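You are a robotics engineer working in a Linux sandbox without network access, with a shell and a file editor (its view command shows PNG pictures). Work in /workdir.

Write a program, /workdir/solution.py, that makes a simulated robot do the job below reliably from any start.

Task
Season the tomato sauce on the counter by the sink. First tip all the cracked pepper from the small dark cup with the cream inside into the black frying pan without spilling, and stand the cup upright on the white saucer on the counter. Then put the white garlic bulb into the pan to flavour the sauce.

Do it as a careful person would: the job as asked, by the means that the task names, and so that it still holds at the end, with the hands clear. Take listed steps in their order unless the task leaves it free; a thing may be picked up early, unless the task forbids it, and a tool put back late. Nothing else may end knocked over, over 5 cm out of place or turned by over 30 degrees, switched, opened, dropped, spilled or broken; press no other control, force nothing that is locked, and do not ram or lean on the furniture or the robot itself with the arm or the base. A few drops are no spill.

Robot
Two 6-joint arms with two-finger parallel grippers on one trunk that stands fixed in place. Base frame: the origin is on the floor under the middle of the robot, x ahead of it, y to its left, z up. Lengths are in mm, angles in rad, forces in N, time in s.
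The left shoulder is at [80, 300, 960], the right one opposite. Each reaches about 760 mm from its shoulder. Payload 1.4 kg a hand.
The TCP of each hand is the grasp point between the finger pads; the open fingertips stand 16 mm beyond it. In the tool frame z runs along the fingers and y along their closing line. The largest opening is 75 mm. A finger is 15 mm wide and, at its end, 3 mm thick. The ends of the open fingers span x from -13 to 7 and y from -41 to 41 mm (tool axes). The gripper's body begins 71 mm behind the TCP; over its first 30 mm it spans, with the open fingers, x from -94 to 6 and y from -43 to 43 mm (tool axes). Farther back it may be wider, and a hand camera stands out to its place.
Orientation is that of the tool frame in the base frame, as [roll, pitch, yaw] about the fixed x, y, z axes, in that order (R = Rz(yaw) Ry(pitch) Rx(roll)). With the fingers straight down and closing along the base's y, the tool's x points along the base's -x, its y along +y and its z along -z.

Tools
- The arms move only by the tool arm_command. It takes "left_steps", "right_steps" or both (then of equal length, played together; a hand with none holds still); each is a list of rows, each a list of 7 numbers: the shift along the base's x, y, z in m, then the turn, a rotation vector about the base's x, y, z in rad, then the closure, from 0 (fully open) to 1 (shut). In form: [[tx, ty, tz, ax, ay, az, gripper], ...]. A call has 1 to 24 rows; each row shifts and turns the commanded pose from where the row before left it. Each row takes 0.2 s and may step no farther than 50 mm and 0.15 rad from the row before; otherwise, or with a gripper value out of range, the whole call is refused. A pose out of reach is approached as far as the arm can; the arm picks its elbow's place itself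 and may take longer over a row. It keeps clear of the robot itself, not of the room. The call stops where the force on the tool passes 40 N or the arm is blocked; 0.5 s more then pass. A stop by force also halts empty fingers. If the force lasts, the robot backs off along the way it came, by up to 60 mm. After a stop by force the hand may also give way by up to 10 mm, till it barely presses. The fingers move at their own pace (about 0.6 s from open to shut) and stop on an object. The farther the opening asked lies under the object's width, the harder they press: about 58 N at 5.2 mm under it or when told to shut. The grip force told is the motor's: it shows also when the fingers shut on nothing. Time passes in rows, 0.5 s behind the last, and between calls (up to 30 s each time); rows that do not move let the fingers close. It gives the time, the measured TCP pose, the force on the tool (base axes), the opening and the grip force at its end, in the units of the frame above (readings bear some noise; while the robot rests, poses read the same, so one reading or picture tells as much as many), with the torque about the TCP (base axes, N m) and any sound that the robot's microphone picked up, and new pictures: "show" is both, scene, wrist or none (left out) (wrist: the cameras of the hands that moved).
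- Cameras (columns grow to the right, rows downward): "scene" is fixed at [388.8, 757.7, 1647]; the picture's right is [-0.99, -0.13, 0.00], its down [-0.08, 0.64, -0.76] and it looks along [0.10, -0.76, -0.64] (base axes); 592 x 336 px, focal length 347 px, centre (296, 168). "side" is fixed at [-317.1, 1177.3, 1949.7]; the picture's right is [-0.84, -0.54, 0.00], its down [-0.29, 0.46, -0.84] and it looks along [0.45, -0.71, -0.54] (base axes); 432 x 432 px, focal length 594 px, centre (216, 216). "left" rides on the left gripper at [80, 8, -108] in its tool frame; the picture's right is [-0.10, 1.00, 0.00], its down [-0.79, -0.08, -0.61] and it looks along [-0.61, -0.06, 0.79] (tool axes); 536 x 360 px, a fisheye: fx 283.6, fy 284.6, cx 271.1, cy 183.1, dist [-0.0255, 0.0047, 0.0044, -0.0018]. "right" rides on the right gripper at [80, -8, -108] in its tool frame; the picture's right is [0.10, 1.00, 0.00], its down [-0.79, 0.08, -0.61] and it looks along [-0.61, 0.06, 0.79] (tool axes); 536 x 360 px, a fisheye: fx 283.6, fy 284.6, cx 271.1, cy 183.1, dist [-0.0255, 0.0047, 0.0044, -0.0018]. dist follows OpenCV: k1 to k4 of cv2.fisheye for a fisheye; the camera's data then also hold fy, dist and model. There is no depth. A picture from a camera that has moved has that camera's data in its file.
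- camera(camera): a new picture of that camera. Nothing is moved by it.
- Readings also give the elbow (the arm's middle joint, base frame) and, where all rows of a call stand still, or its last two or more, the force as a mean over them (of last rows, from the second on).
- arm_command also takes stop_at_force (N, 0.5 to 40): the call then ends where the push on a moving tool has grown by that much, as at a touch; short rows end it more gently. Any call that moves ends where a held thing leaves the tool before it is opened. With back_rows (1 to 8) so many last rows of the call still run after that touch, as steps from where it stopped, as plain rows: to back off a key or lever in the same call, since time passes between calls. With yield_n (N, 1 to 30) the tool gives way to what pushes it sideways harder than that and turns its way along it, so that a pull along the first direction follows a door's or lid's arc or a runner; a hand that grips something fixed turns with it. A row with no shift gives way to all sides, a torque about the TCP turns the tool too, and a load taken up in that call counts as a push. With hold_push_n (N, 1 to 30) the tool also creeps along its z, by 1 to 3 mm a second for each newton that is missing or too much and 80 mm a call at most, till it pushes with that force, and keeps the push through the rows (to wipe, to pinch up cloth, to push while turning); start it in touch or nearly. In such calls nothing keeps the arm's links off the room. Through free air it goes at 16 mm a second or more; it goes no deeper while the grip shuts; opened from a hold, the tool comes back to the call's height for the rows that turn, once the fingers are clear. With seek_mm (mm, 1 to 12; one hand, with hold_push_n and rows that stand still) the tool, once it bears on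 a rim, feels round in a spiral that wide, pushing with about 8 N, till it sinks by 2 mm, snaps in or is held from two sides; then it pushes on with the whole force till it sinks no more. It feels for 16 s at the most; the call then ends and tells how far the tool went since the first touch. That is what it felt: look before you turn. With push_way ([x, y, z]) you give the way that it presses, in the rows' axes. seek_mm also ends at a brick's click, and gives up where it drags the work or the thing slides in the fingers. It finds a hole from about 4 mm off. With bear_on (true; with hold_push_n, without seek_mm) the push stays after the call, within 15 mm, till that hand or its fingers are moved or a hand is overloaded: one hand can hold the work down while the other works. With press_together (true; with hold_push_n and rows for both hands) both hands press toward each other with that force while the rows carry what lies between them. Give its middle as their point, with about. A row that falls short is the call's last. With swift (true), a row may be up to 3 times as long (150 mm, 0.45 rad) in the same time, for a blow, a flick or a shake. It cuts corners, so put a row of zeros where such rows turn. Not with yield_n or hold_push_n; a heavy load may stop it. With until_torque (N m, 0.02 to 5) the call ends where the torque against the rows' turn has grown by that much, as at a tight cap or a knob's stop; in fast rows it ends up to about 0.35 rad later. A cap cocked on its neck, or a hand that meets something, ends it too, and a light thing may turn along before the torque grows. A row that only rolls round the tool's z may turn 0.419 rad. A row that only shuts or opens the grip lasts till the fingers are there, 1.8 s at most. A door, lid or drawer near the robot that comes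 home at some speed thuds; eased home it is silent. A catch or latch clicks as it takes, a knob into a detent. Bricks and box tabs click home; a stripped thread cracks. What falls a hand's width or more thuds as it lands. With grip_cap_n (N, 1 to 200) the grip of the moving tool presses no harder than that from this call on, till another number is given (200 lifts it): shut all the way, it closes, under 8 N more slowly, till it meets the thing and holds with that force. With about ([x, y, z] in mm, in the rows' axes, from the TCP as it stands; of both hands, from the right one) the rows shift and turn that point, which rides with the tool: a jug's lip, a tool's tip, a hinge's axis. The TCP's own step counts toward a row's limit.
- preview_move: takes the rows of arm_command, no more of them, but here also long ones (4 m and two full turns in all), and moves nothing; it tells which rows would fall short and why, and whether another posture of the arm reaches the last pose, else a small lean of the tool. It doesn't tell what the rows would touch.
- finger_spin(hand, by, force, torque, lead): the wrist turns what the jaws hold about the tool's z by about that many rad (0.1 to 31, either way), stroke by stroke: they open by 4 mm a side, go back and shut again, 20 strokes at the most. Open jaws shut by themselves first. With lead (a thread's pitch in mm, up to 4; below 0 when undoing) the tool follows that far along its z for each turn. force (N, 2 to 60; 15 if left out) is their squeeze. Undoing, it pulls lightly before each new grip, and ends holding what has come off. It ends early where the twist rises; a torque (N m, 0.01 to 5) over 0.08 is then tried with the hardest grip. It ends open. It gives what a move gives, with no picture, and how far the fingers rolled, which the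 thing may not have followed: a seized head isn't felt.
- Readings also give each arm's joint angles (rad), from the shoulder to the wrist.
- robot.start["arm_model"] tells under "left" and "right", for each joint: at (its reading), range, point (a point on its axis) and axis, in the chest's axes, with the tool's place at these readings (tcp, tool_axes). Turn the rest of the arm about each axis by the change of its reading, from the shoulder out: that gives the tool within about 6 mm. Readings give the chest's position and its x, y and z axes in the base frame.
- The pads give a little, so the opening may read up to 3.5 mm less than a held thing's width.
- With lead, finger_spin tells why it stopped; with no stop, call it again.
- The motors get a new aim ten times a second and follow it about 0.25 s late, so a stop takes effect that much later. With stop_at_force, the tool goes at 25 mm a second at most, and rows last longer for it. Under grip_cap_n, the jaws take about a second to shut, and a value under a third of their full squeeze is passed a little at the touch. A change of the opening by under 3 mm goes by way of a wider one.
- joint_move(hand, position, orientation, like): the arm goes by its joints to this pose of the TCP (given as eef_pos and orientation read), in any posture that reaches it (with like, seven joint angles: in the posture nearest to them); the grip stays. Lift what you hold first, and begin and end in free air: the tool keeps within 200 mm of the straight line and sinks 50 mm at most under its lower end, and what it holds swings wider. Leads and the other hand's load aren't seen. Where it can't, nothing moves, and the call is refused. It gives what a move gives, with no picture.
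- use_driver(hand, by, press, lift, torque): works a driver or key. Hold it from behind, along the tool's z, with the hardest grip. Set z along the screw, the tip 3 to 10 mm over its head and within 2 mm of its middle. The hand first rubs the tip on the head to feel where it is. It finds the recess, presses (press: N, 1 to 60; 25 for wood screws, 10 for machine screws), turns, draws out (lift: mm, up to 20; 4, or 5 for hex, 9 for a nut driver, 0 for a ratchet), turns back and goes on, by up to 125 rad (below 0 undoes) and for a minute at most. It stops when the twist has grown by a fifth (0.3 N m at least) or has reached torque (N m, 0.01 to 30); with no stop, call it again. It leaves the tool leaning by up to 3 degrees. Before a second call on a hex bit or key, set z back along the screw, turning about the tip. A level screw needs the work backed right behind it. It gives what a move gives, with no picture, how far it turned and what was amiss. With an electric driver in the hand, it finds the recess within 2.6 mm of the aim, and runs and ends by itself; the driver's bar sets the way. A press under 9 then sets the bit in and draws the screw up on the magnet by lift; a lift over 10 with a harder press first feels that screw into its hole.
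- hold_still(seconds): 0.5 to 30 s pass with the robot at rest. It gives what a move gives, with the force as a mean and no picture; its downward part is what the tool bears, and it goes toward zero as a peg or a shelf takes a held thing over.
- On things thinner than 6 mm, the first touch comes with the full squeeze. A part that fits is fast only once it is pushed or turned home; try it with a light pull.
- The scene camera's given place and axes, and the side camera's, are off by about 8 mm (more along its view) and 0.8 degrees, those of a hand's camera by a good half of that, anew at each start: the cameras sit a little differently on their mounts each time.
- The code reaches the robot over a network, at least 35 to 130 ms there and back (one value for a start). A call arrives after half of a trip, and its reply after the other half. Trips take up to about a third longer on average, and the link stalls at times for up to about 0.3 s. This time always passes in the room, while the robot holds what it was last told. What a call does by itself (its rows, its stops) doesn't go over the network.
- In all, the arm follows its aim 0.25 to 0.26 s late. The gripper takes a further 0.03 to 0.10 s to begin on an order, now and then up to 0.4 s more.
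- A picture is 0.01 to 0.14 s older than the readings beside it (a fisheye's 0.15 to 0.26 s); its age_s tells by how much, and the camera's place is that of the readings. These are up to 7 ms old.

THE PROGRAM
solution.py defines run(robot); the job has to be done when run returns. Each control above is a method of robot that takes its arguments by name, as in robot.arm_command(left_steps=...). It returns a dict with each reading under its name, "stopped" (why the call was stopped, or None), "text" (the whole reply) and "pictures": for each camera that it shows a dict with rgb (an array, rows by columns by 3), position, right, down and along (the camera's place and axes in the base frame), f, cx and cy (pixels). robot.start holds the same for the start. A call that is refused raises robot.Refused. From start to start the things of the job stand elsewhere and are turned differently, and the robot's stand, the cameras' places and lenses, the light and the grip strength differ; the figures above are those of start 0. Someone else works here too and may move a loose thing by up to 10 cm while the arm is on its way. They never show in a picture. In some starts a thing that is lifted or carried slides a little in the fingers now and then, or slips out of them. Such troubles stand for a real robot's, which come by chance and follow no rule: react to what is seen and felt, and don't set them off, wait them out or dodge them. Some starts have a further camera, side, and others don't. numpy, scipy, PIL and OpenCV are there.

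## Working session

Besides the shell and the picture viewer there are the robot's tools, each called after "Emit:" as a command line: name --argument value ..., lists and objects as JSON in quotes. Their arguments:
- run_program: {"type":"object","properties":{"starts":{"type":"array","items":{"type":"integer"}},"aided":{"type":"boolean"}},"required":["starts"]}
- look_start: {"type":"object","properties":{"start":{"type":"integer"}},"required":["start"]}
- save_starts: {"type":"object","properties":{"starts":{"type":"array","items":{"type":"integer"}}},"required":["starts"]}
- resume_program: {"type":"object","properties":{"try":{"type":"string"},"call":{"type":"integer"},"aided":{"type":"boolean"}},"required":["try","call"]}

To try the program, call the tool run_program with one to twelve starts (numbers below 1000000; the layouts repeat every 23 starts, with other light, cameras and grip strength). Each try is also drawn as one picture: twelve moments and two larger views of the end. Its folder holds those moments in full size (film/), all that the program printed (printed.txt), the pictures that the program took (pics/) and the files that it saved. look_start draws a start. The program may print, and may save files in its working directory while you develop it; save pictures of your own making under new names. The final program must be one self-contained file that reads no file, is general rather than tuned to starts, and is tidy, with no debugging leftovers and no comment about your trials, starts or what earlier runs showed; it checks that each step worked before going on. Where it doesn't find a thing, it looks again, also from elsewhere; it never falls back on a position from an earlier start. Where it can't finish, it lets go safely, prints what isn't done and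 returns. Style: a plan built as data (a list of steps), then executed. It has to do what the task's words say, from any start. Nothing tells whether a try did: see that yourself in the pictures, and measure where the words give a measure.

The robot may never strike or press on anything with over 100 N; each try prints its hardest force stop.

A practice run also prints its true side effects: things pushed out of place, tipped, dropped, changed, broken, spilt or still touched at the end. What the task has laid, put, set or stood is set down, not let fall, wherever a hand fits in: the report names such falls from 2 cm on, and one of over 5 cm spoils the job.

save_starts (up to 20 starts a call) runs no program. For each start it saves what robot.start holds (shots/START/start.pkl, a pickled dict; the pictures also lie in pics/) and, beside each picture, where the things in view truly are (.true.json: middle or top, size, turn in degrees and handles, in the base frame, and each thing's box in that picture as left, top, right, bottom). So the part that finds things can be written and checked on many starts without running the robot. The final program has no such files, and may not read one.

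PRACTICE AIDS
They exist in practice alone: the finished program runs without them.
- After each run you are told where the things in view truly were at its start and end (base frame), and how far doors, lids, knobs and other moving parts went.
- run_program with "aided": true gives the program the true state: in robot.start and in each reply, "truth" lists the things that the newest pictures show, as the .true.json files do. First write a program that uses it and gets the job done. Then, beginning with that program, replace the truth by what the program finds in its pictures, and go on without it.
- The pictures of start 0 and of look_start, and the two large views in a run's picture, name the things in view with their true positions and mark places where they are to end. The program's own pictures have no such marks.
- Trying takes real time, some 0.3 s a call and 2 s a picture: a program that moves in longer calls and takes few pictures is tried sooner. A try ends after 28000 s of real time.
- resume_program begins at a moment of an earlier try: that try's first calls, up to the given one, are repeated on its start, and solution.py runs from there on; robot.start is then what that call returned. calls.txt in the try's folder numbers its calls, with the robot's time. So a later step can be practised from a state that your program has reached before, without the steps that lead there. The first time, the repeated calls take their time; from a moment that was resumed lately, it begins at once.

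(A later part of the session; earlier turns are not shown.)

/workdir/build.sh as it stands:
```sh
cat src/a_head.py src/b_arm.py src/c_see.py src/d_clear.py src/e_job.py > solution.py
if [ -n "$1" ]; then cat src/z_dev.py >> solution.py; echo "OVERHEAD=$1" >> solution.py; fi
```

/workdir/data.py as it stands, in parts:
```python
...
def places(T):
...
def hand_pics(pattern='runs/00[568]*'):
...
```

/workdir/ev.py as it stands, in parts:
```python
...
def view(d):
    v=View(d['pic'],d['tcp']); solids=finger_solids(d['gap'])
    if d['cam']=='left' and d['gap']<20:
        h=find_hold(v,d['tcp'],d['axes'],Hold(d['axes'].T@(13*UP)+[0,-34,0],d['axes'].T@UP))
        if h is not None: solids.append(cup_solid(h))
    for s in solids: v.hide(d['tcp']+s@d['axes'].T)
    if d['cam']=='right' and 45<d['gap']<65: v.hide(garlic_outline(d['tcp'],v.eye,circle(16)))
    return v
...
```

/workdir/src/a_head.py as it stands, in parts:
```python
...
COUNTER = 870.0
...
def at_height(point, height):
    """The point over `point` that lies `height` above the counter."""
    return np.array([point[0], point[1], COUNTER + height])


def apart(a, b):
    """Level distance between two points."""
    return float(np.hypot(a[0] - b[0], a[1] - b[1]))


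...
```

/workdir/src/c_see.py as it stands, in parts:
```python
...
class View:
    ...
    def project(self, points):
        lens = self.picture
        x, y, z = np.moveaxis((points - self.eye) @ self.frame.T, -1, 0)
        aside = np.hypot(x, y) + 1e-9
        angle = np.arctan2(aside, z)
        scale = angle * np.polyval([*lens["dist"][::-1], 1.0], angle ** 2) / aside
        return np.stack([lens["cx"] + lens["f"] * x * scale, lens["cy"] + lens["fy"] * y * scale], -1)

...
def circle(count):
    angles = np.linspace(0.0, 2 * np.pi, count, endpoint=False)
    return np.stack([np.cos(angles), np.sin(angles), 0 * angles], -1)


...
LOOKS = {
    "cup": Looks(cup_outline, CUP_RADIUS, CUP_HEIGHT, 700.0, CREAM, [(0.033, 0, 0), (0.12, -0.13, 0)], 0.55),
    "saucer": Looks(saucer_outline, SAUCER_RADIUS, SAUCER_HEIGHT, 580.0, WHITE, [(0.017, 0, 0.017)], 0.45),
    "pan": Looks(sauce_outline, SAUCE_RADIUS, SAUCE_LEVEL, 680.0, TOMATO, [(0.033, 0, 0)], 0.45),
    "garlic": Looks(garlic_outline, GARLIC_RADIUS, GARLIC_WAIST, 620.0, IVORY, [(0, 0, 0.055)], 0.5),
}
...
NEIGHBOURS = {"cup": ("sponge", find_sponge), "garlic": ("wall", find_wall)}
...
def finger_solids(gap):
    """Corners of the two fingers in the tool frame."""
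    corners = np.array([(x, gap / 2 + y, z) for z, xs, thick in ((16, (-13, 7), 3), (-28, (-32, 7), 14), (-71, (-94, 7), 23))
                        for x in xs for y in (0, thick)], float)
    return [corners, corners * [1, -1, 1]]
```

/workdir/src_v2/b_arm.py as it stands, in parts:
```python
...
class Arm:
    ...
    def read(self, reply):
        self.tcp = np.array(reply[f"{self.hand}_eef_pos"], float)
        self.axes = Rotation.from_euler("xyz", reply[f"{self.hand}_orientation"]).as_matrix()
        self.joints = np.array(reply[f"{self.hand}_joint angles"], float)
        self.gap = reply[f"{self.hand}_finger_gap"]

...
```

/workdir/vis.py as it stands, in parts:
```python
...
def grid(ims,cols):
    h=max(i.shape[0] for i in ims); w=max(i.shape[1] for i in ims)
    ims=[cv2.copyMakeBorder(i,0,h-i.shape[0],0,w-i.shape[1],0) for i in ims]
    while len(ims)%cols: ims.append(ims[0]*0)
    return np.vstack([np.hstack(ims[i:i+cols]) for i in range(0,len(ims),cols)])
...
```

View /workdir/v/a.png

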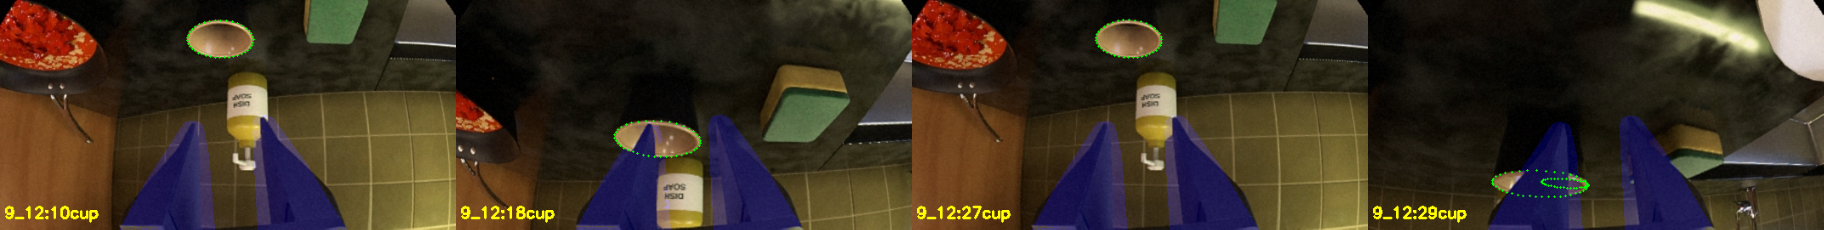

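```bash
cd /workdir && python - <<'E'
import pickle,numpy as np
from scipy.spatial.transform import Rotation as R
np.set_printoptions(precision=2,suppress=True,linewidth=200)
L=pickle.load(open('runs/009_start12/log.pkl','rb'))
for i in (7,8,9,10,11,12,17,18,19,20,26,27):
    l=L[i]; 
    if 'left_orientation' in l:
        A=R.from_euler('xyz',l['left_orientation']).as_matrix(); print(i,l['time_s'],l['left_eef_pos'],'lean',np.arccos(-A[2,2]).round(2),np.array(l['left_joint angles']))
    for c,p in l.get('pictures',{}).items(): print('   ',i,c,p['position'],np.array(p['along']),p.get('age_s'))
print(L[10].keys()); print(L[10]['text'])
print(np.array(L[9]['args']['left_steps']))
E
```

```text
7 12.2 [601.1, 101.8, 1003.1] lean 0.67 [0.35 0.93 0.   0.47 1.08 1.57 0.01]
    8 left [ 482.7  153.9 1038. ] [ 0.89 -0.38 -0.25] 0.186
9 14.1 [574.4, 146.0, 1036.2] lean 0.76 [ 0.25  0.56  0.    1.02  0.81  1.44 -0.01]
    10 left [ 453.8  201.  1058.6] [ 0.9  -0.4  -0.15] 0.198
11 17.2 [622.7, 115.2, 930.0] lean 0.64 [0.36 1.04 0.   0.53 1.   1.87 0.56]
    12 left [496.9  93.3 968.5] [ 0.95  0.17 -0.27] 0.204
17 25.9 [621.4, 127.8, 973.1] lean 0.67 [0.28 0.91 0.   0.64 0.93 1.55 0.12]
    18 left [ 497.4  165.5 1006.9] [ 0.93 -0.28 -0.24] 0.194
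19 28.0 [666.9, 118.7, 1004.4] lean 0.92 [0.29 0.88 0.   0.7  0.64 1.59 0.13]
    20 left [ 537.6  152.7 1005.4] [ 0.97 -0.25  0.01] 0.184
26 38.5 [575.0, 149.4, 1036.8] lean 0.76 [ 0.24  0.56  0.    1.02  0.81  1.44 -0.  ]
    27 left [ 453.9  203.  1059.1] [ 0.91 -0.39 -0.15] 0.206
dict_keys(['stopped', 'text', 'taken', 'truth', 'pictures', 'args', 'step', 'seen'])
taken
[[-0.01  0.01  0.01 -0.03 -0.02  0.    0.47]
 [-0.01  0.01  0.01 -0.03 -0.02  0.    0.47]
 [-0.01  0.02  0.02 -0.06 -0.04  0.    0.47]
 [-0.01  0.01 -0.   -0.   -0.    0.    0.47]
 [ 0.    0.    0.    0.    0.    0.    0.47]
 [ 0.    0.    0.    0.    0.    0.    0.47]]
```

```bash
cd /workdir && cat > t11.py <<'E'
from ev import *
ims=[]
for d in hand_pics('runs/009_start12'):
    if d['id'].split(':')[1] in('8','10','20','53'):
        v=view(d); im=d['pic']['rgb'][...,::-1].copy()
        for n in('cup','pan'):
            L=LOOKS[n]
            for u in v.project(L.outline(d['P'][n],v.eye,circle(40))): cv2.circle(im,tuple(u.round().astype(int)),1,(0,255,0),-1)
        for u in v.project(np.array([[930,y,870.] for y in range(-400,600,20)])): cv2.circle(im,tuple(u.round().astype(int)),1,(255,255,0),-1)
        for s in finger_solids(d['gap']):
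            for u in v.project(d['tcp']+s@d['axes'].T): cv2.circle(im,tuple(u.round().astype(int)),1,(0,0,255),-1)
        print(d['id'],v.eye,d['tcp'],d['P']['cup'])
        cv2.putText(im,d['id'],(5,350),0,0.6,(0,255,255),2); ims.append(im)
cv2.imwrite('v/a.png',grid(ims,2))
E
python t11.py
```

```text
009_start12:8 [ 483.  154. 1038.] [ 601.  102. 1003.] [679.  93. 920.]
009_start12:10 [ 454.  201. 1059.] [ 574.  146. 1036.] [679.  93. 920.]
009_start12:20 [ 538.  153. 1005.] [ 667.  119. 1004.] [679.  93. 920.]
009_start12:53 [ 532.  152. 1001.] [662. 120. 994.] [683.  93. 920.]
```

View /workdir/v/a.png

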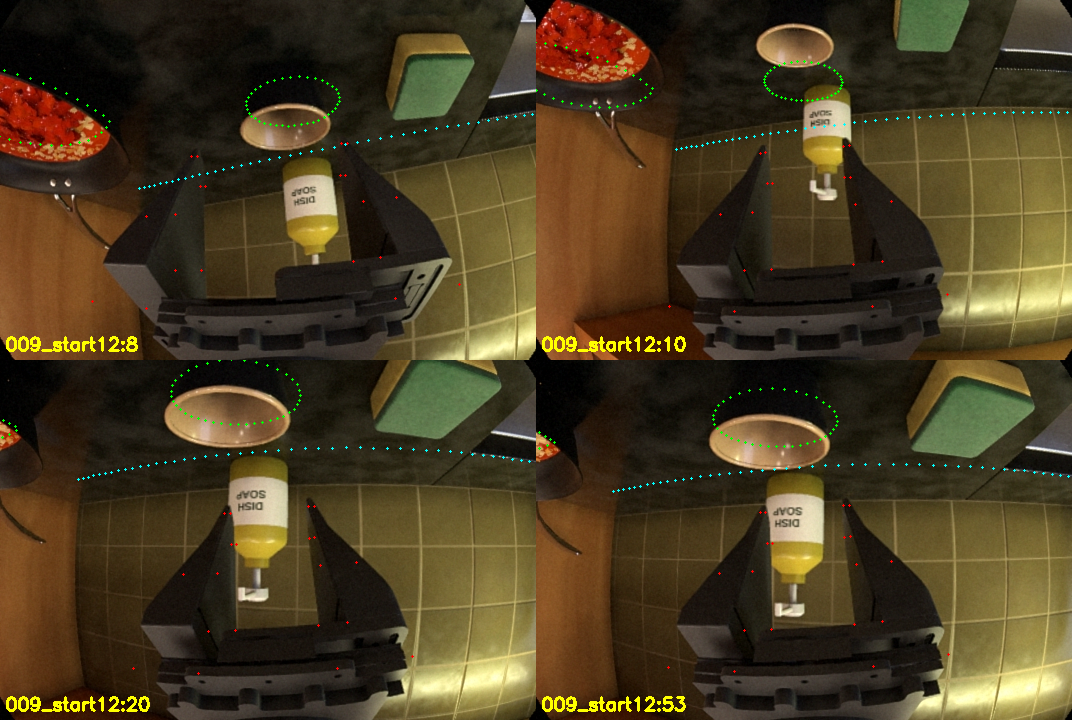

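```bash
cd /workdir && python - <<'E'
import pickle,glob,numpy as np
np.set_printoptions(precision=0,suppress=True,linewidth=200)
for r in sorted(glob.glob('runs/009*')):
    L=pickle.load(open(r+'/log.pkl','rb'))
    G=[l for l in L[1:] if l['step'] in('pick_garlic','add_garlic') and 'right_finger_gap' in l and 35<l['right_finger_gap']<68]
    if not G: continue
    def rel(l):
        t=[t for t in l['truth'] if t['name']=='garlic bulb']; return np.array(t[0]['centre'])-l['right_eef_pos'] if t else None
    print(r[-7:],'grip z',G[0]['right_eef_pos'][2],'gap',G[0]['right_finger_gap'],'F',G[0]['right_ft_force'],'rel',rel(G[0]),rel(G[1]),rel(G[-1]),'end z',G[-1]['right_eef_pos'][2])
E
```

```text
start11 grip z 892.7 gap 53.1 F [4.1, 0.7, 2.7] rel [11. 12.  3.] [12. 12.  2.] [14.  6.  3.] end z 901.6
start12 grip z 886.2 gap 52.9 F [-1.4, 0.2, 1.9] rel [13. -3. 10.] [12. -4.  9.] [15.  7. 13.] end z 891.0
start13 grip z 901.5 gap 44.3 F [2.7, 2.9, 6.4] rel [-22.  -4.  -6.] [  3.  13. -67.] [  -6.    4. -112.] end z 1008.4
start14 grip z 889.6 gap 53.5 F [0.1, -1.0, 2.2] rel [-1. -4.  6.] [-0. -3.  6.] [ 1. -6.  4.] end z 900.2
start15 grip z 885.8 gap 53.2 F [-1.3, -1.3, 2.2] rel [ 4.  1. 10.] [4. 2. 9.] [4. 4. 8.] end z 896.5
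start17 grip z 887.0 gap 53.1 F [-0.6, -0.2, 1.8] rel [8. 4. 9.] [8. 3. 7.] [8. 6. 9.] end z 896.3
start18 grip z 896.5 gap 52.6 F [-1.0, 1.7, 1.7] rel [-4.  2. -0.] [-4.  3. -2.] [-4. -6. -2.] end z 905.3
start19 grip z 888.7 gap 52.9 F [1.0, -0.8, 1.6] rel [9. 1. 7.] [8. 3. 6.] [10.  2.  5.] end z 899.1
start20 grip z 877.0 gap 53.0 F [0.0, -0.6, 1.2] rel [ 6.  2. 19.] [ 7.  2. 18.] [ 7. 13. 15.] end z 889.2
start21 grip z 882.0 gap 53.3 F [-1.3, 0.8, 1.3] rel [ 9.  5. 14.] [10.  5. 12.] [ 9.  6. 15.] end z 888.7
start22 grip z 885.0 gap 53.1 F [-0.6, -0.1, 1.6] rel [15.  3. 11.] [15.  4. 10.] [15.  4.  9.] end z 894.7
```

```bash
cd /workdir && cat > sub.py <<'E'
def sub(path,old,new):
    path='src/'+{'a':'a_head','b':'b_arm','c':'c_see','d':'d_clear','e':'e_job','z':'z_dev'}[path]+'.py' if len(path)==1 else path
    s=open(path).read(); assert s.count(old)==1,(path,old,s.count(old)); open(path,'w').write(s.replace(old,new))
E
python - <<'E'
from sub import sub
sub('e','''        if name in NEIGHBOURS and NEIGHBOURS[name][0] not in self.places:
''','''        if name in NEIGHBOURS:
''')
sub('e','''        for _ in range(4):
            expected = np.maximum(self.places[name], at_height(self.places[name], LOOKS[name].height))
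''','''        level = COUNTER + LOOKS[name].height
        for _ in range(4):
            expected = np.r_[self.places[name][:2], max(self.places[name][2], level)]
''')
sub('e','''            if apart(self.places[name], expected) < 25.0:
''','''            if apart(self.places[name], expected) < 25.0 and -18.0 < self.places[name][2] - level < 35.0:
''')
E
sh build.sh && python fake.py "range(3)" && sh build.sh 0
```

```text
0 w-410 |646,215 s-3 l40 c21 $2 |463,281 s-5 l40 c7 $0 |534,-308 s-69 l22 c14 $9 |513,-116 s0 l23 c28 $0 287 44 13 1.0
1 w-360 |669,241 s-3 l40 c21 $2 |512,291 s-4 l40 c7 $0 |568,-223 s34 l30 c18 $6 |550,-33 s0 l29 c19 $0 272 44 13 1.0
2 w-410 |608,209 s-4 l40 c21 $2 |456,202 s-5 l40 c7 $0 |506,-308 s-69 l22 c14 $9 |485,-117 s-0 l23 c28 $0 280 44 13 1.0
```

Emit:
run_program --starts '[13,16,115,116,117,118,119,120,121,122,123,124]' --aided true

```text
start 13: the program ran to its end; ended at 114 s after 69 calls; force stops 0; side effects: none; picture: runs/010_start13/film.png
truly, at the start (base frame, mm): pepper cup middle [699.0, 225.0, 895.0], turned 7.0 degrees; frying pan middle [653.0, -120.0, 928.0], turned -35.0 degrees; saucer middle [465.0, 335.0, 882.0], turned 79.0 degrees; garlic bulb middle [533.0, -260.0, 896.0], turned -90.0 degrees; dishwasher start button middle [312.0, -280.0, 751.0], slid to -0.0 (shut 0.0, open 2.0)
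truly, at the end (base frame, mm): pepper cup middle [464.0, 336.0, 909.0], turned 26.0 degrees; frying pan middle [653.0, -120.0, 928.0], turned -35.0 degrees; saucer middle [465.0, 335.0, 882.0], turned 79.0 degrees; garlic bulb middle [505.0, -68.0, 908.0], turned 6.0 degrees; sponge middle [650.0, 330.0, 886.0]; dishwasher program dial middle [303.0, 0.0, 757.0], turned to 0.0 degrees (shut 0.0, open 240.0)
truly, parts that move: dishwasher start button slides from 0 (shut) to 2 (open) mm: -0 at the start, -0 to -0 on the way, -0 at the end; dishwasher power button slides from 0 (shut) to 2 (open) mm: -0 at the start, -0 to -0 on the way, -0 at the end; dishwasher program dial turns from 0 (shut) to 240 (open) degrees: 0 at the start, 0 to 0 on the way, 0 at the end; dish soap pump slides from 0 (shut) to 13 (open) mm: -0 at the start, -0 to -0 on the way, -0 at the end
Could not pick up the cup: the fingers do not get down to the cup.
Done: the pepper is in the pan.
Done: the cup stands on the saucer.
Done: the garlic is in the pan.

start 16: the program ran to its end; ended at 91 s after 58 calls; force stops 0; side effects: none; picture: runs/010_start16/film.png
truly, at the start (base frame, mm): pepper cup middle [629.0, 120.0, 895.0], turned -90.0 degrees; frying pan middle [659.0, -170.0, 928.0], turned -35.0 degrees; saucer middle [538.0, 288.0, 882.0], turned -91.0 degrees; garlic bulb middle [539.0, -310.0, 896.0], turned -90.0 degrees; dishwasher start button middle [412.0, -330.0, 751.0], slid to -0.0 (shut 0.0, open 2.0); dishwasher program dial middle [403.0, -50.0, 757.0], turned to 0.0 degrees (shut 0.0, open 240.0); dishwasher power button middle [412.0, 10.0, 751.0], slid to -0.0 (shut 0.0, open 2.0); lower oven mode dial middle [384.0, -629.0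, 989.0], turned to 0.0 degrees (shut 0.0, open 270.0); sponge middle [750.0, 280.0, 886.0]
truly, at the end (base frame, mm): pepper cup middle [534.0, 289.0, 909.0], turned -74.0 degrees; frying pan middle [659.0, -170.0, 928.0], turned -35.0 degrees; saucer middle [538.0, 288.0, 882.0], turned -92.0 degrees; garlic bulb middle [519.0, -108.0, 908.0], turned 9.0 degrees; dishwasher start button middle [412.0, -330.0, 751.0], slid to -0.0 (shut 0.0, open 2.0); dishwasher program dial middle [403.0, -50.0, 757.0], turned to 0.0 degrees (shut 0.0, open 240.0); dishwasher power button middle [412.0, 10.0, 751.0], slid to -0.0 (shut 0.0, open 2.0)
truly, parts that move: dishwasher start button slides from 0 (shut) to 2 (open) mm: -0 at the start, -0 to -0 on the way, -0 at the end; dishwasher program dial turns from 0 (shut) to 240 (open) degrees: 0 at the start, 0 to 0 on the way, 0 at the end; dishwasher power button slides from 0 (shut) to 2 (open) mm: -0 at the start, -0 to -0 on the way, -0 at the end; lower oven mode dial turns from 0 (shut) to 270 (open) degrees: 0 at the start, 0 to 0 on the way, 0 at the end; dish soap pump slides from 0 (shut) to 13 (open) mm: -0 at the start, -0 to -0 on the way, -0 at the end; dishwasher door turns from 0 (shut) to 88 (open) degrees: -0 at the start, -0 to -0 on the way, -0 at the end
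Done: the pepper is in the pan.
Done: the cup stands on the saucer.
Done: the garlic is in the pan.

start 115: the program ran to its end; ended at 95 s after 60 calls; force stops 0; side effects: none; picture: runs/010_start115/film.png
truly, at the start (base frame, mm): pepper cup middle [636.0, 183.0, 895.0], turned 168.0 degrees; frying pan middle [655.0, -170.0, 928.0], turned -35.0 degrees; saucer middle [460.0, 248.0, 882.0], turned -94.0 degrees; garlic bulb middle [535.0, -310.0, 896.0], turned -90.0 degrees; dishwasher start button middle [412.0, -330.0, 751.0], slid to -0.0 (shut 0.0, open 2.0); dishwasher program dial middle [403.0, -50.0, 757.0], turned to 0.0 degrees (shut 0.0, open 240.0); dishwasher power button middle [412.0, 10.0, 751.0], slid to -0.0 (shut 0.0, open 2.0); sponge middle [750.0, 280.0, 886.0]
truly, at the end (base frame, mm): pepper cup middle [460.0, 247.0, 909.0], turned -171.0 degrees; frying pan middle [655.0, -170.0, 928.0], turned -35.0 degrees; saucer middle [460.0, 248.0, 882.0], turned -94.0 degrees; garlic bulb middle [516.0, -108.0, 908.0], turned 0.0 degrees; dishwasher start button middle [412.0, -330.0, 751.0], slid to -0.0 (shut 0.0, open 2.0); dishwasher program dial middle [403.0, -50.0, 757.0], turned to 0.0 degrees (shut 0.0, open 240.0); dishwasher power button middle [412.0, 10.0, 751.0], slid to -0.0 (shut 0.0, open 2.0)
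truly, parts that move: dishwasher start button slides from 0 (shut) to 2 (open) mm: -0 at the start, -0 to -0 on the way, -0 at the end; dishwasher program dial turns from 0 (shut) to 240 (open) degrees: 0 at the start, 0 to 0 on the way, 0 at the end; dishwasher power button slides from 0 (shut) to 2 (open) mm: -0 at the start, -0 to -0 on the way, -0 at the end; lower oven mode dial turns from 0 (shut) to 270 (open) degrees: 0 at the start, 0 to 0 on the way, 0 at the end; dish soap pump slides from 0 (shut) to 13 (open) mm: -0 at the start, -0 to -0 on the way, -0 at the end; dishwasher door turns from 0 (shut) to 88 (open) degrees: -0 at the start, -0 to -0 on the way, -0 at the end
Done: the pepper is in the pan.
Done: the cup stands on the saucer.
Done: the garlic is in the pan.

start 116: the program ran to its end; ended at 154 s after 93 calls; force stops 0; side effects: none; picture: runs/010_start116/film.png
truly, at the start (base frame, mm): pepper cup middle [660.0, 208.0, 895.0], turned -90.0 degrees; frying pan middle [690.0, -82.0, 928.0], turned -35.0 degrees; saucer middle [510.0, 258.0, 882.0], turned -90.0 degrees; garlic bulb middle [570.0, -222.0, 896.0], turned -90.0 degrees; dishwasher start button middle [412.0, -280.0, 751.0], slid to -0.0 (shut 0.0, open 2.0); dishwasher power button middle [412.0, 60.0, 751.0], slid to -0.0 (shut 0.0, open 2.0); lower oven mode dial middle [384.0, -579.0, 989.0], turned to 0.0 degrees (shut 0.0, open 270.0); dishwasher program dial middle [403.0, 0.0, 757.0], turned to 0.0 degrees (shut 0.0, open 240.0); sponge middle [750.0, 330.0, 886.0]
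truly, at the end (base frame, mm): pepper cup middle [515.0, 257.0, 909.0], turned -70.0 degrees; frying pan middle [690.0, -82.0, 928.0], turned -35.0 degrees; saucer middle [510.0, 258.0, 882.0], turned -90.0 degrees; garlic bulb middle [537.0, -46.0, 906.0], turned -127.0 degrees; dishwasher start button middle [412.0, -280.0, 751.0], slid to -0.0 (shut 0.0, open 2.0); lower oven mode dial middle [384.0, -579.0, 989.0], turned to 0.0 degrees (shut 0.0, open 270.0); dishwasher program dial middle [403.0, 0.0, 757.0], turned to 0.0 degrees (shut 0.0, open 240.0); dishwasher power button middle [412.0, 60.0, 751.0], slid to -0.0 (shut 0.0, open 2.0)
truly, parts that move: dishwasher start button slides from 0 (shut) to 2 (open) mm: -0 at the start, -0 to -0 on the way, -0 at the end; dishwasher power button slides from 0 (shut) to 2 (open) mm: -0 at the start, -0 to -0 on the way, -0 at the end; lower oven mode dial turns from 0 (shut) to 270 (open) degrees: 0 at the start, 0 to 0 on the way, 0 at the end; dishwasher program dial turns from 0 (shut) to 240 (open) degrees: 0 at the start, 0 to 0 on the way, 0 at the end; dish soap pump slides from 0 (shut) to 13 (open) mm: -0 at the start, -0 to -0 on the way, -0 at the end; dishwasher door turns from 0 (shut) to 88 (open) degrees: -0 at the start, -0 to -0 on the way, -0 at the end
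Could not check the garlic: the garlic does not lie in the sauce.
Could not pick up the garlic: the fingers do not get down to the garlic.
Done: the pepper is in the pan.
Done: the cup stands on the saucer.
Done: the garlic is in the pan.

start 117: the program ran to its end; ended at 98 s after 61 calls; force stops 0; side effects: none; picture: runs/010_start117/film.png
truly, at the start (base frame, mm): pepper cup middle [597.0, 177.0, 895.0], turned 101.0 degrees; frying pan middle [627.0, -170.0, 928.0], turned -35.0 degrees; saucer middle [447.0, 170.0, 882.0], turned -90.0 degrees; garlic bulb middle [507.0, -310.0, 896.0], turned -90.0 degrees; dishwasher start button middle [412.0, -330.0, 751.0], slid to -0.0 (shut 0.0, open 2.0); dishwasher program dial middle [403.0, -50.0, 757.0], turned to 0.0 degrees (shut 0.0, open 240.0); dishwasher power button middle [412.0, 10.0, 751.0], slid to -0.0 (shut 0.0, open 2.0); lower oven mode dial middle [384.0, -629.0, 989.0], turned to 0.0 degrees (shut 0.0, open 270.0); sponge middle [750.0, 280.0, 886.0]
truly, at the end (base frame, mm): pepper cup middle [445.0, 175.0, 909.0], turned 117.0 degrees; frying pan middle [627.0, -170.0, 928.0], turned -35.0 degrees; saucer middle [447.0, 170.0, 882.0], turned -90.0 degrees; garlic bulb middle [503.0, -107.0, 909.0], turned 10.0 degrees; dishwasher start button middle [412.0, -330.0, 751.0], slid to -0.0 (shut 0.0, open 2.0); dishwasher program dial middle [403.0, -50.0, 757.0], turned to 0.0 degrees (shut 0.0, open 240.0); dishwasher power button middle [412.0, 10.0, 751.0], slid to -0.0 (shut 0.0, open 2.0); lower oven mode dial middle [384.0, -629.0, 989.0], turned to 0.0 degrees (shut 0.0, open 270.0)
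truly, parts that move: dishwasher start button slides from 0 (shut) to 2 (open) mm: -0 at the start, -0 to -0 on the way, -0 at the end; dishwasher program dial turns from 0 (shut) to 240 (open) degrees: 0 at the start, 0 to 0 on the way, 0 at the end; dishwasher power button slides from 0 (shut) to 2 (open) mm: -0 at the start, -0 to -0 on the way, -0 at the end; lower oven mode dial turns from 0 (shut) to 270 (open) degrees: 0 at the start, 0 to 0 on the way, 0 at the end; dish soap pump slides from 0 (shut) to 13 (open) mm: -0 at the start, -0 to -0 on the way, -0 at the end; dishwasher door turns from 0 (shut) to 88 (open) degrees: -0 at the start, -0 to -0 on the way, -0 at the end
Done: the pepper is in the pan.
Done: the cup stands on the saucer.
Done: the garlic is in the pan.

start 118: the program ran to its end; ended at 127 s after 80 calls; force stops 0; side effects: none; picture: runs/010_start118/film.png
truly, at the start (base frame, mm): pepper cup middle [610.0, 175.0, 895.0], turned -90.0 degrees; frying pan middle [640.0, -115.0, 928.0], turned -35.0 degrees; saucer middle [460.0, 225.0, 882.0], turned -90.0 degrees; garlic bulb middle [525.0, -264.0, 896.0], turned -90.0 degrees; dishwasher start button middle [362.0, -330.0, 751.0], slid to -0.0 (shut 0.0, open 2.0); dishwasher program dial middle [353.0, -50.0, 757.0], turned to 0.0 degrees (shut 0.0, open 240.0); dishwasher power button middle [362.0, 10.0, 751.0], slid to -0.0 (shut 0.0, open 2.0); sponge middle [700.0, 280.0, 886.0]
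truly, at the end (base frame, mm): pepper cup middle [455.0, 221.0, 909.0], turned -60.0 degrees; frying pan middle [640.0, -115.0, 928.0], turned -35.0 degrees; saucer middle [452.0, 225.0, 882.0], turned -90.0 degrees; garlic bulb middle [497.0, -63.0, 908.0], turned -109.0 degrees; dishwasher start button middle [362.0, -330.0, 751.0], slid to -0.0 (shut 0.0, open 2.0); dishwasher program dial middle [353.0, -50.0, 757.0], turned to 0.0 degrees (shut 0.0, open 240.0); dishwasher power button middle [362.0, 10.0, 751.0], slid to -0.0 (shut 0.0, open 2.0); sponge middle [700.0, 280.0, 886.0]
truly, parts that move: dishwasher start button slides from 0 (shut) to 2 (open) mm: -0 at the start, -0 to -0 on the way, -0 at the end; dishwasher program dial turns from 0 (shut) to 240 (open) degrees: 0 at the start, 0 to 0 on the way, 0 at the end; dishwasher power button slides from 0 (shut) to 2 (open) mm: -0 at the start, -0 to -0 on the way, -0 at the end; dish soap pump slides from 0 (shut) to 13 (open) mm: -0 at the start, -0 to -0 on the way, -0 at the end; dishwasher door turns from 0 (shut) to 88 (open) degrees: -0 at the start, -0 to -0 on the way, -0 at the end
Could not pick up the cup: the cup slipped out of the fingers.
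Could not pick up the cup: the cup slipped out of the fingers.
Done: the pepper is in the pan.
Done: the cup stands on the saucer.
Done: the garlic is in the pan.

start 119: the program ran to its end; ended at 135 s after 86 calls; force stops 4, the hardest at 40 N; side effects: none; picture: runs/010_start119/film.png
truly, at the start (base frame, mm): pepper cup middle [724.0, 221.0, 895.0], turned 179.0 degrees; frying pan middle [713.0, -120.0, 928.0], turned -35.0 degrees; saucer middle [481.0, 289.0, 882.0], turned -110.0 degrees; garlic bulb middle [593.0, -260.0, 896.0], turned -90.0 degrees; dishwasher start button middle [362.0, -280.0, 751.0], slid to -0.0 (shut 0.0, open 2.0); dishwasher power button middle [362.0, 60.0, 751.0], slid to -0.0 (shut 0.0, open 2.0); dishwasher program dial middle [353.0, 0.0, 757.0], turned to 0.0 degrees (shut 0.0, open 240.0); sponge middle [700.0, 330.0, 886.0]
truly, at the end (base frame, mm): pepper cup middle [476.0, 292.0, 909.0], turned -153.0 degrees; frying pan middle [713.0, -120.0, 928.0], turned -35.0 degrees; saucer middle [481.0, 289.0, 882.0], turned -110.0 degrees; garlic bulb middle [578.0, -71.0, 909.0], turned 4.0 degrees; dishwasher start button middle [362.0, -280.0, 751.0], slid to -0.0 (shut 0.0, open 2.0); lower oven mode dial middle [334.0, -579.0, 989.0], turned to 0.0 degrees (shut 0.0, open 270.0); dishwasher power button middle [362.0, 60.0, 751.0], slid to -0.0 (shut 0.0, open 2.0); dishwasher program dial middle [353.0, 0.0, 757.0], turned to 0.0 degrees (shut 0.0, open 240.0); sponge middle [700.0, 330.0, 886.0]
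truly, parts that move: dishwasher start button slides from 0 (shut) to 2 (open) mm: -0 at the start, -0 to -0 on the way, -0 at the end; dishwasher power button slides from 0 (shut) to 2 (open) mm: -0 at the start, -0 to -0 on the way, -0 at the end; dishwasher program dial turns from 0 (shut) to 240 (open) degrees: 0 at the start, 0 to 0 on the way, 0 at the end; dish soap pump slides from 0 (shut) to 13 (open) mm: -0 at the start, -0 to -0 on the way, -0 at the end; lower oven mode dial turns from 0 (shut) to 270 (open) degrees: 0 at the start, 0 to 0 on the way, 0 at the end
Could not pick up the cup: the fingers do not get down to the cup.
Could not put the garlic into the pan: the pan is not seen where it was expected.
Could not find the pan again: the right arm was stopped: stopped in row 3 (right hand): the force on the tool passed its limit at 40 N (the readings are from after the stop); the commanded pose is now the measured one.
Could not find the pan again: the right arm was stopped: stopped in row 3 (right hand): the force on the tool passed its limit at 40 N (the readings are from after the stop); the commanded pose is now the measured one.
Done: the pepper is in the pan.
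Done: the cup stands on the saucer.
Done: the garlic is in the pan.

start 120: the program ran to its end; ended at 97 s after 60 calls; force stops 0; side effects: none; picture: runs/010_start120/film.png
truly, at the start (base frame, mm): pepper cup middle [660.0, 184.0, 895.0], turned -90.0 degrees; frying pan middle [690.0, -106.0, 928.0], turned -35.0 degrees; saucer middle [510.0, 234.0, 882.0], turned -90.0 degrees; garlic bulb middle [580.0, -263.0, 896.0], turned -90.0 degrees; dishwasher start button middle [412.0, -330.0, 751.0], slid to -0.0 (shut 0.0, open 2.0); dishwasher program dial middle [403.0, -50.0, 757.0], turned to 0.0 degrees (shut 0.0, open 240.0); dishwasher power button middle [412.0, 10.0, 751.0], slid to -0.0 (shut 0.0, open 2.0); sponge middle [750.0, 280.0, 886.0]
truly, at the end (base frame, mm): pepper cup middle [507.0, 237.0, 909.0], turned -90.0 degrees; frying pan middle [690.0, -106.0, 928.0], turned -35.0 degrees; saucer middle [510.0, 234.0, 882.0], turned -90.0 degrees; garlic bulb middle [552.0, -58.0, 909.0], turned -100.0 degrees; dishwasher start button middle [412.0, -330.0, 751.0], slid to -0.0 (shut 0.0, open 2.0); dishwasher program dial middle [403.0, -50.0, 757.0], turned to 0.0 degrees (shut 0.0, open 240.0); dishwasher power button middle [412.0, 10.0, 751.0], slid to -0.0 (shut 0.0, open 2.0)
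truly, parts that move: dishwasher start button slides from 0 (shut) to 2 (open) mm: -0 at the start, -0 to -0 on the way, -0 at the end; dishwasher program dial turns from 0 (shut) to 240 (open) degrees: 0 at the start, 0 to 0 on the way, 0 at the end; dishwasher power button slides from 0 (shut) to 2 (open) mm: -0 at the start, -0 to -0 on the way, -0 at the end; dish soap pump slides from 0 (shut) to 13 (open) mm: -0 at the start, -0 to -0 on the way, -0 at the end; dishwasher door turns from 0 (shut) to 88 (open) degrees: -0 at the start, -0 to -0 on the way, -0 at the end
Done: the pepper is in the pan.
Done: the cup stands on the saucer.
Done: the garlic is in the pan.

start 121: the program ran to its end; ended at 95 s after 58 calls; force stops 0; side effects: none; picture: runs/010_start121/film.png
truly, at the start (base frame, mm): pepper cup middle [648.0, 233.0, 895.0], turned -87.0 degrees; frying pan middle [679.0, -120.0, 928.0], turned -35.0 degrees; saucer middle [456.0, 344.0, 882.0], turned 172.0 degrees; garlic bulb middle [559.0, -260.0, 896.0], turned -90.0 degrees; dishwasher start button middle [362.0, -280.0, 751.0], slid to -0.0 (shut 0.0, open 2.0); dishwasher power button middle [362.0, 60.0, 751.0], slid to -0.0 (shut 0.0, open 2.0); dishwasher program dial middle [353.0, 0.0, 757.0], turned to 0.0 degrees (shut 0.0, open 240.0); sponge middle [700.0, 330.0, 886.0]
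truly, at the end (base frame, mm): pepper cup middle [450.0, 349.0, 909.0], turned -98.0 degrees; frying pan middle [679.0, -120.0, 928.0], turned -35.0 degrees; saucer middle [456.0, 344.0, 882.0], turned 172.0 degrees; garlic bulb middle [528.0, -79.0, 908.0], turned 10.0 degrees; dishwasher start button middle [362.0, -280.0, 751.0], slid to -0.0 (shut 0.0, open 2.0); lower oven mode dial middle [334.0, -579.0, 989.0], turned to 0.0 degrees (shut 0.0, open 270.0); dishwasher power button middle [362.0, 60.0, 751.0], slid to -0.0 (shut 0.0, open 2.0); dishwasher program dial middle [353.0, 0.0, 757.0], turned to 0.0 degrees (shut 0.0, open 240.0); sponge middle [700.0, 330.0, 886.0]
truly, parts that move: dishwasher start button slides from 0 (shut) to 2 (open) mm: -0 at the start, -0 to -0 on the way, -0 at the end; dishwasher power button slides from 0 (shut) to 2 (open) mm: -0 at the start, -0 to -0 on the way, -0 at the end; dishwasher program dial turns from 0 (shut) to 240 (open) degrees: 0 at the start, 0 to 0 on the way, 0 at the end; lower oven mode dial turns from 0 (shut) to 270 (open) degrees: 0 at the start, 0 to 0 on the way, 0 at the end; dish soap pump slides from 0 (shut) to 13 (open) mm: -0 at the start, -0 to -0 on the way, -0 at the end
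Done: the pepper is in the pan.
Done: the cup stands on the saucer.
Done: the garlic is in the pan.

start 122: the program ran to its end; ended at 95 s after 57 calls; force stops 0; side effects: none; picture: runs/010_start122/film.png
truly, at the start (base frame, mm): pepper cup middle [723.0, 229.0, 895.0], turned 80.0 degrees; frying pan middle [708.0, -120.0, 928.0], turned -35.0 degrees; saucer middle [489.0, 319.0, 882.0], turned -101.0 degrees; garlic bulb middle [588.0, -260.0, 896.0], turned -90.0 degrees; dishwasher start button middle [362.0, -280.0, 751.0], slid to -0.0 (shut 0.0, open 2.0); dishwasher power button middle [362.0, 60.0, 751.0], slid to -0.0 (shut 0.0, open 2.0); lower oven mode dial middle [334.0, -579.0, 989.0], turned to 0.0 degrees (shut 0.0, open 270.0); dishwasher program dial middle [353.0, 0.0, 757.0], turned to 0.0 degrees (shut 0.0, open 240.0); sponge middle [700.0, 330.0, 886.0]
truly, at the end (base frame, mm): pepper cup middle [484.0, 321.0, 909.0], turned 84.0 degrees; frying pan middle [708.0, -120.0, 928.0], turned -35.0 degrees; saucer middle [489.0, 319.0, 882.0], turned -101.0 degrees; garlic bulb middle [567.0, -69.0, 908.0], turned 1.0 degrees; dishwasher start button middle [362.0, -280.0, 751.0], slid to -0.0 (shut 0.0, open 2.0); lower oven mode dial middle [334.0, -579.0, 989.0], turned to 0.0 degrees (shut 0.0, open 270.0); dishwasher power button middle [362.0, 60.0, 751.0], slid to -0.0 (shut 0.0, open 2.0); dishwasher program dial middle [353.0, 0.0, 757.0], turned to 0.0 degrees (shut 0.0, open 240.0); sponge middle [700.0, 330.0, 886.0]
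truly, parts that move: dishwasher start button slides from 0 (shut) to 2 (open) mm: -0 at the start, -0 to -0 on the way, -0 at the end; dishwasher power button slides from 0 (shut) to 2 (open) mm: -0 at the start, -0 to -0 on the way, -0 at the end; lower oven mode dial turns from 0 (shut) to 270 (open) degrees: 0 at the start, 0 to 0 on the way, 0 at the end; dishwasher program dial turns from 0 (shut) to 240 (open) degrees: 0 at the start, 0 to 0 on the way, 0 at the end; dish soap pump slides from 0 (shut) to 13 (open) mm: -0 at the start, -0 to -0 on the way, -0 at the end
Done: the pepper is in the pan.
Done: the cup stands on the saucer.
Done: the garlic is in the pan.

start 123: the program ran to its end; ended at 89 s after 59 calls; force stops 0; side effects: none; picture: runs/010_start123/film.png
truly, at the start (base frame, mm): pepper cup middle [594.0, 190.0, 895.0], turned 127.0 degrees; frying pan middle [590.0, -162.0, 928.0], turned -35.0 degrees; saucer middle [410.0, 178.0, 882.0], turned -90.0 degrees; garlic bulb middle [470.0, -302.0, 896.0], turned -90.0 degrees; dishwasher start button middle [312.0, -280.0, 751.0], slid to -0.0 (shut 0.0, open 2.0)
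truly, at the end (base frame, mm): pepper cup middle [410.0, 177.0, 909.0], turned 126.0 degrees; frying pan middle [590.0, -162.0, 928.0], turned -35.0 degrees; saucer middle [410.0, 178.0, 882.0], turned -90.0 degrees; garlic bulb middle [437.0, -113.0, 907.0], turned -67.0 degrees; sponge middle [650.0, 330.0, 886.0]; dishwasher program dial middle [303.0, 0.0, 757.0], turned to 0.0 degrees (shut 0.0, open 240.0)
truly, parts that move: dishwasher start button slides from 0 (shut) to 2 (open) mm: -0 at the start, -0 to -0 on the way, -0 at the end; dishwasher power button slides from 0 (shut) to 2 (open) mm: -0 at the start, -0 to -0 on the way, -0 at the end; dishwasher program dial turns from 0 (shut) to 240 (open) degrees: 0 at the start, 0 to 0 on the way, 0 at the end; dish soap pump slides from 0 (shut) to 13 (open) mm: -0 at the start, -0 to -0 on the way, -0 at the end; lower oven mode dial turns from 0 (shut) to 270 (open) degrees: 0 at the start, 0 to 0 on the way, 0 at the end; dishwasher door turns from 0 (shut) to 88 (open) degrees: -0 at the start, -0 to -0 on the way, -0 at the end
Done: the pepper is in the pan.
Done: the cup stands on the saucer.
Done: the garlic is in the pan.

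start 124: the program ran to its end; ended at 93 s after 60 calls; force stops 0; side effects: none; picture: runs/010_start124/film.png
truly, at the start (base frame, mm): pepper cup middle [660.0, 176.0, 895.0], turned -90.0 degrees; frying pan middle [690.0, -114.0, 928.0], turned -35.0 degrees; saucer middle [510.0, 226.0, 882.0], turned -90.0 degrees; garlic bulb middle [575.0, -263.0, 896.0], turned -90.0 degrees; dishwasher start button middle [412.0, -330.0, 751.0], slid to -0.0 (shut 0.0, open 2.0); dishwasher program dial middle [403.0, -50.0, 757.0], turned to 0.0 degrees (shut 0.0, open 240.0); dishwasher power button middle [412.0, 10.0, 751.0], slid to -0.0 (shut 0.0, open 2.0); lower oven mode dial middle [384.0, -629.0, 989.0], turned to 0.0 degrees (shut 0.0, open 270.0); sponge middle [750.0, 280.0, 886.0]
truly, at the end (base frame, mm): pepper cup middle [506.0, 228.0, 909.0], turned -86.0 degrees; frying pan middle [690.0, -114.0, 928.0], turned -35.0 degrees; saucer middle [510.0, 226.0, 882.0], turned -90.0 degrees; garlic bulb middle [552.0, -64.0, 909.0], turned -109.0 degrees; dishwasher start button middle [412.0, -330.0, 751.0], slid to -0.0 (shut 0.0, open 2.0); dishwasher program dial middle [403.0, -50.0, 757.0], turned to 0.0 degrees (shut 0.0, open 240.0); dishwasher power button middle [412.0, 10.0, 751.0], slid to -0.0 (shut 0.0, open 2.0)
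truly, parts that move: dishwasher start button slides from 0 (shut) to 2 (open) mm: -0 at the start, -0 to -0 on the way, -0 at the end; dishwasher program dial turns from 0 (shut) to 240 (open) degrees: 0 at the start, 0 to 0 on the way, 0 at the end; dishwasher power button slides from 0 (shut) to 2 (open) mm: -0 at the start, -0 to -0 on the way, -0 at the end; lower oven mode dial turns from 0 (shut) to 270 (open) degrees: 0 at the start, 0 to 0 on the way, 0 at the end; dish soap pump slides from 0 (shut) to 13 (open) mm: -0 at the start, -0 to -0 on the way, -0 at the end; dishwasher door turns from 0 (shut) to 88 (open) degrees: -0 at the start, -0 to -0 on the way, -0 at the end
Done: the pepper is in the pan.
Done: the cup stands on the saucer.
Done: the garlic is in the pan.
```

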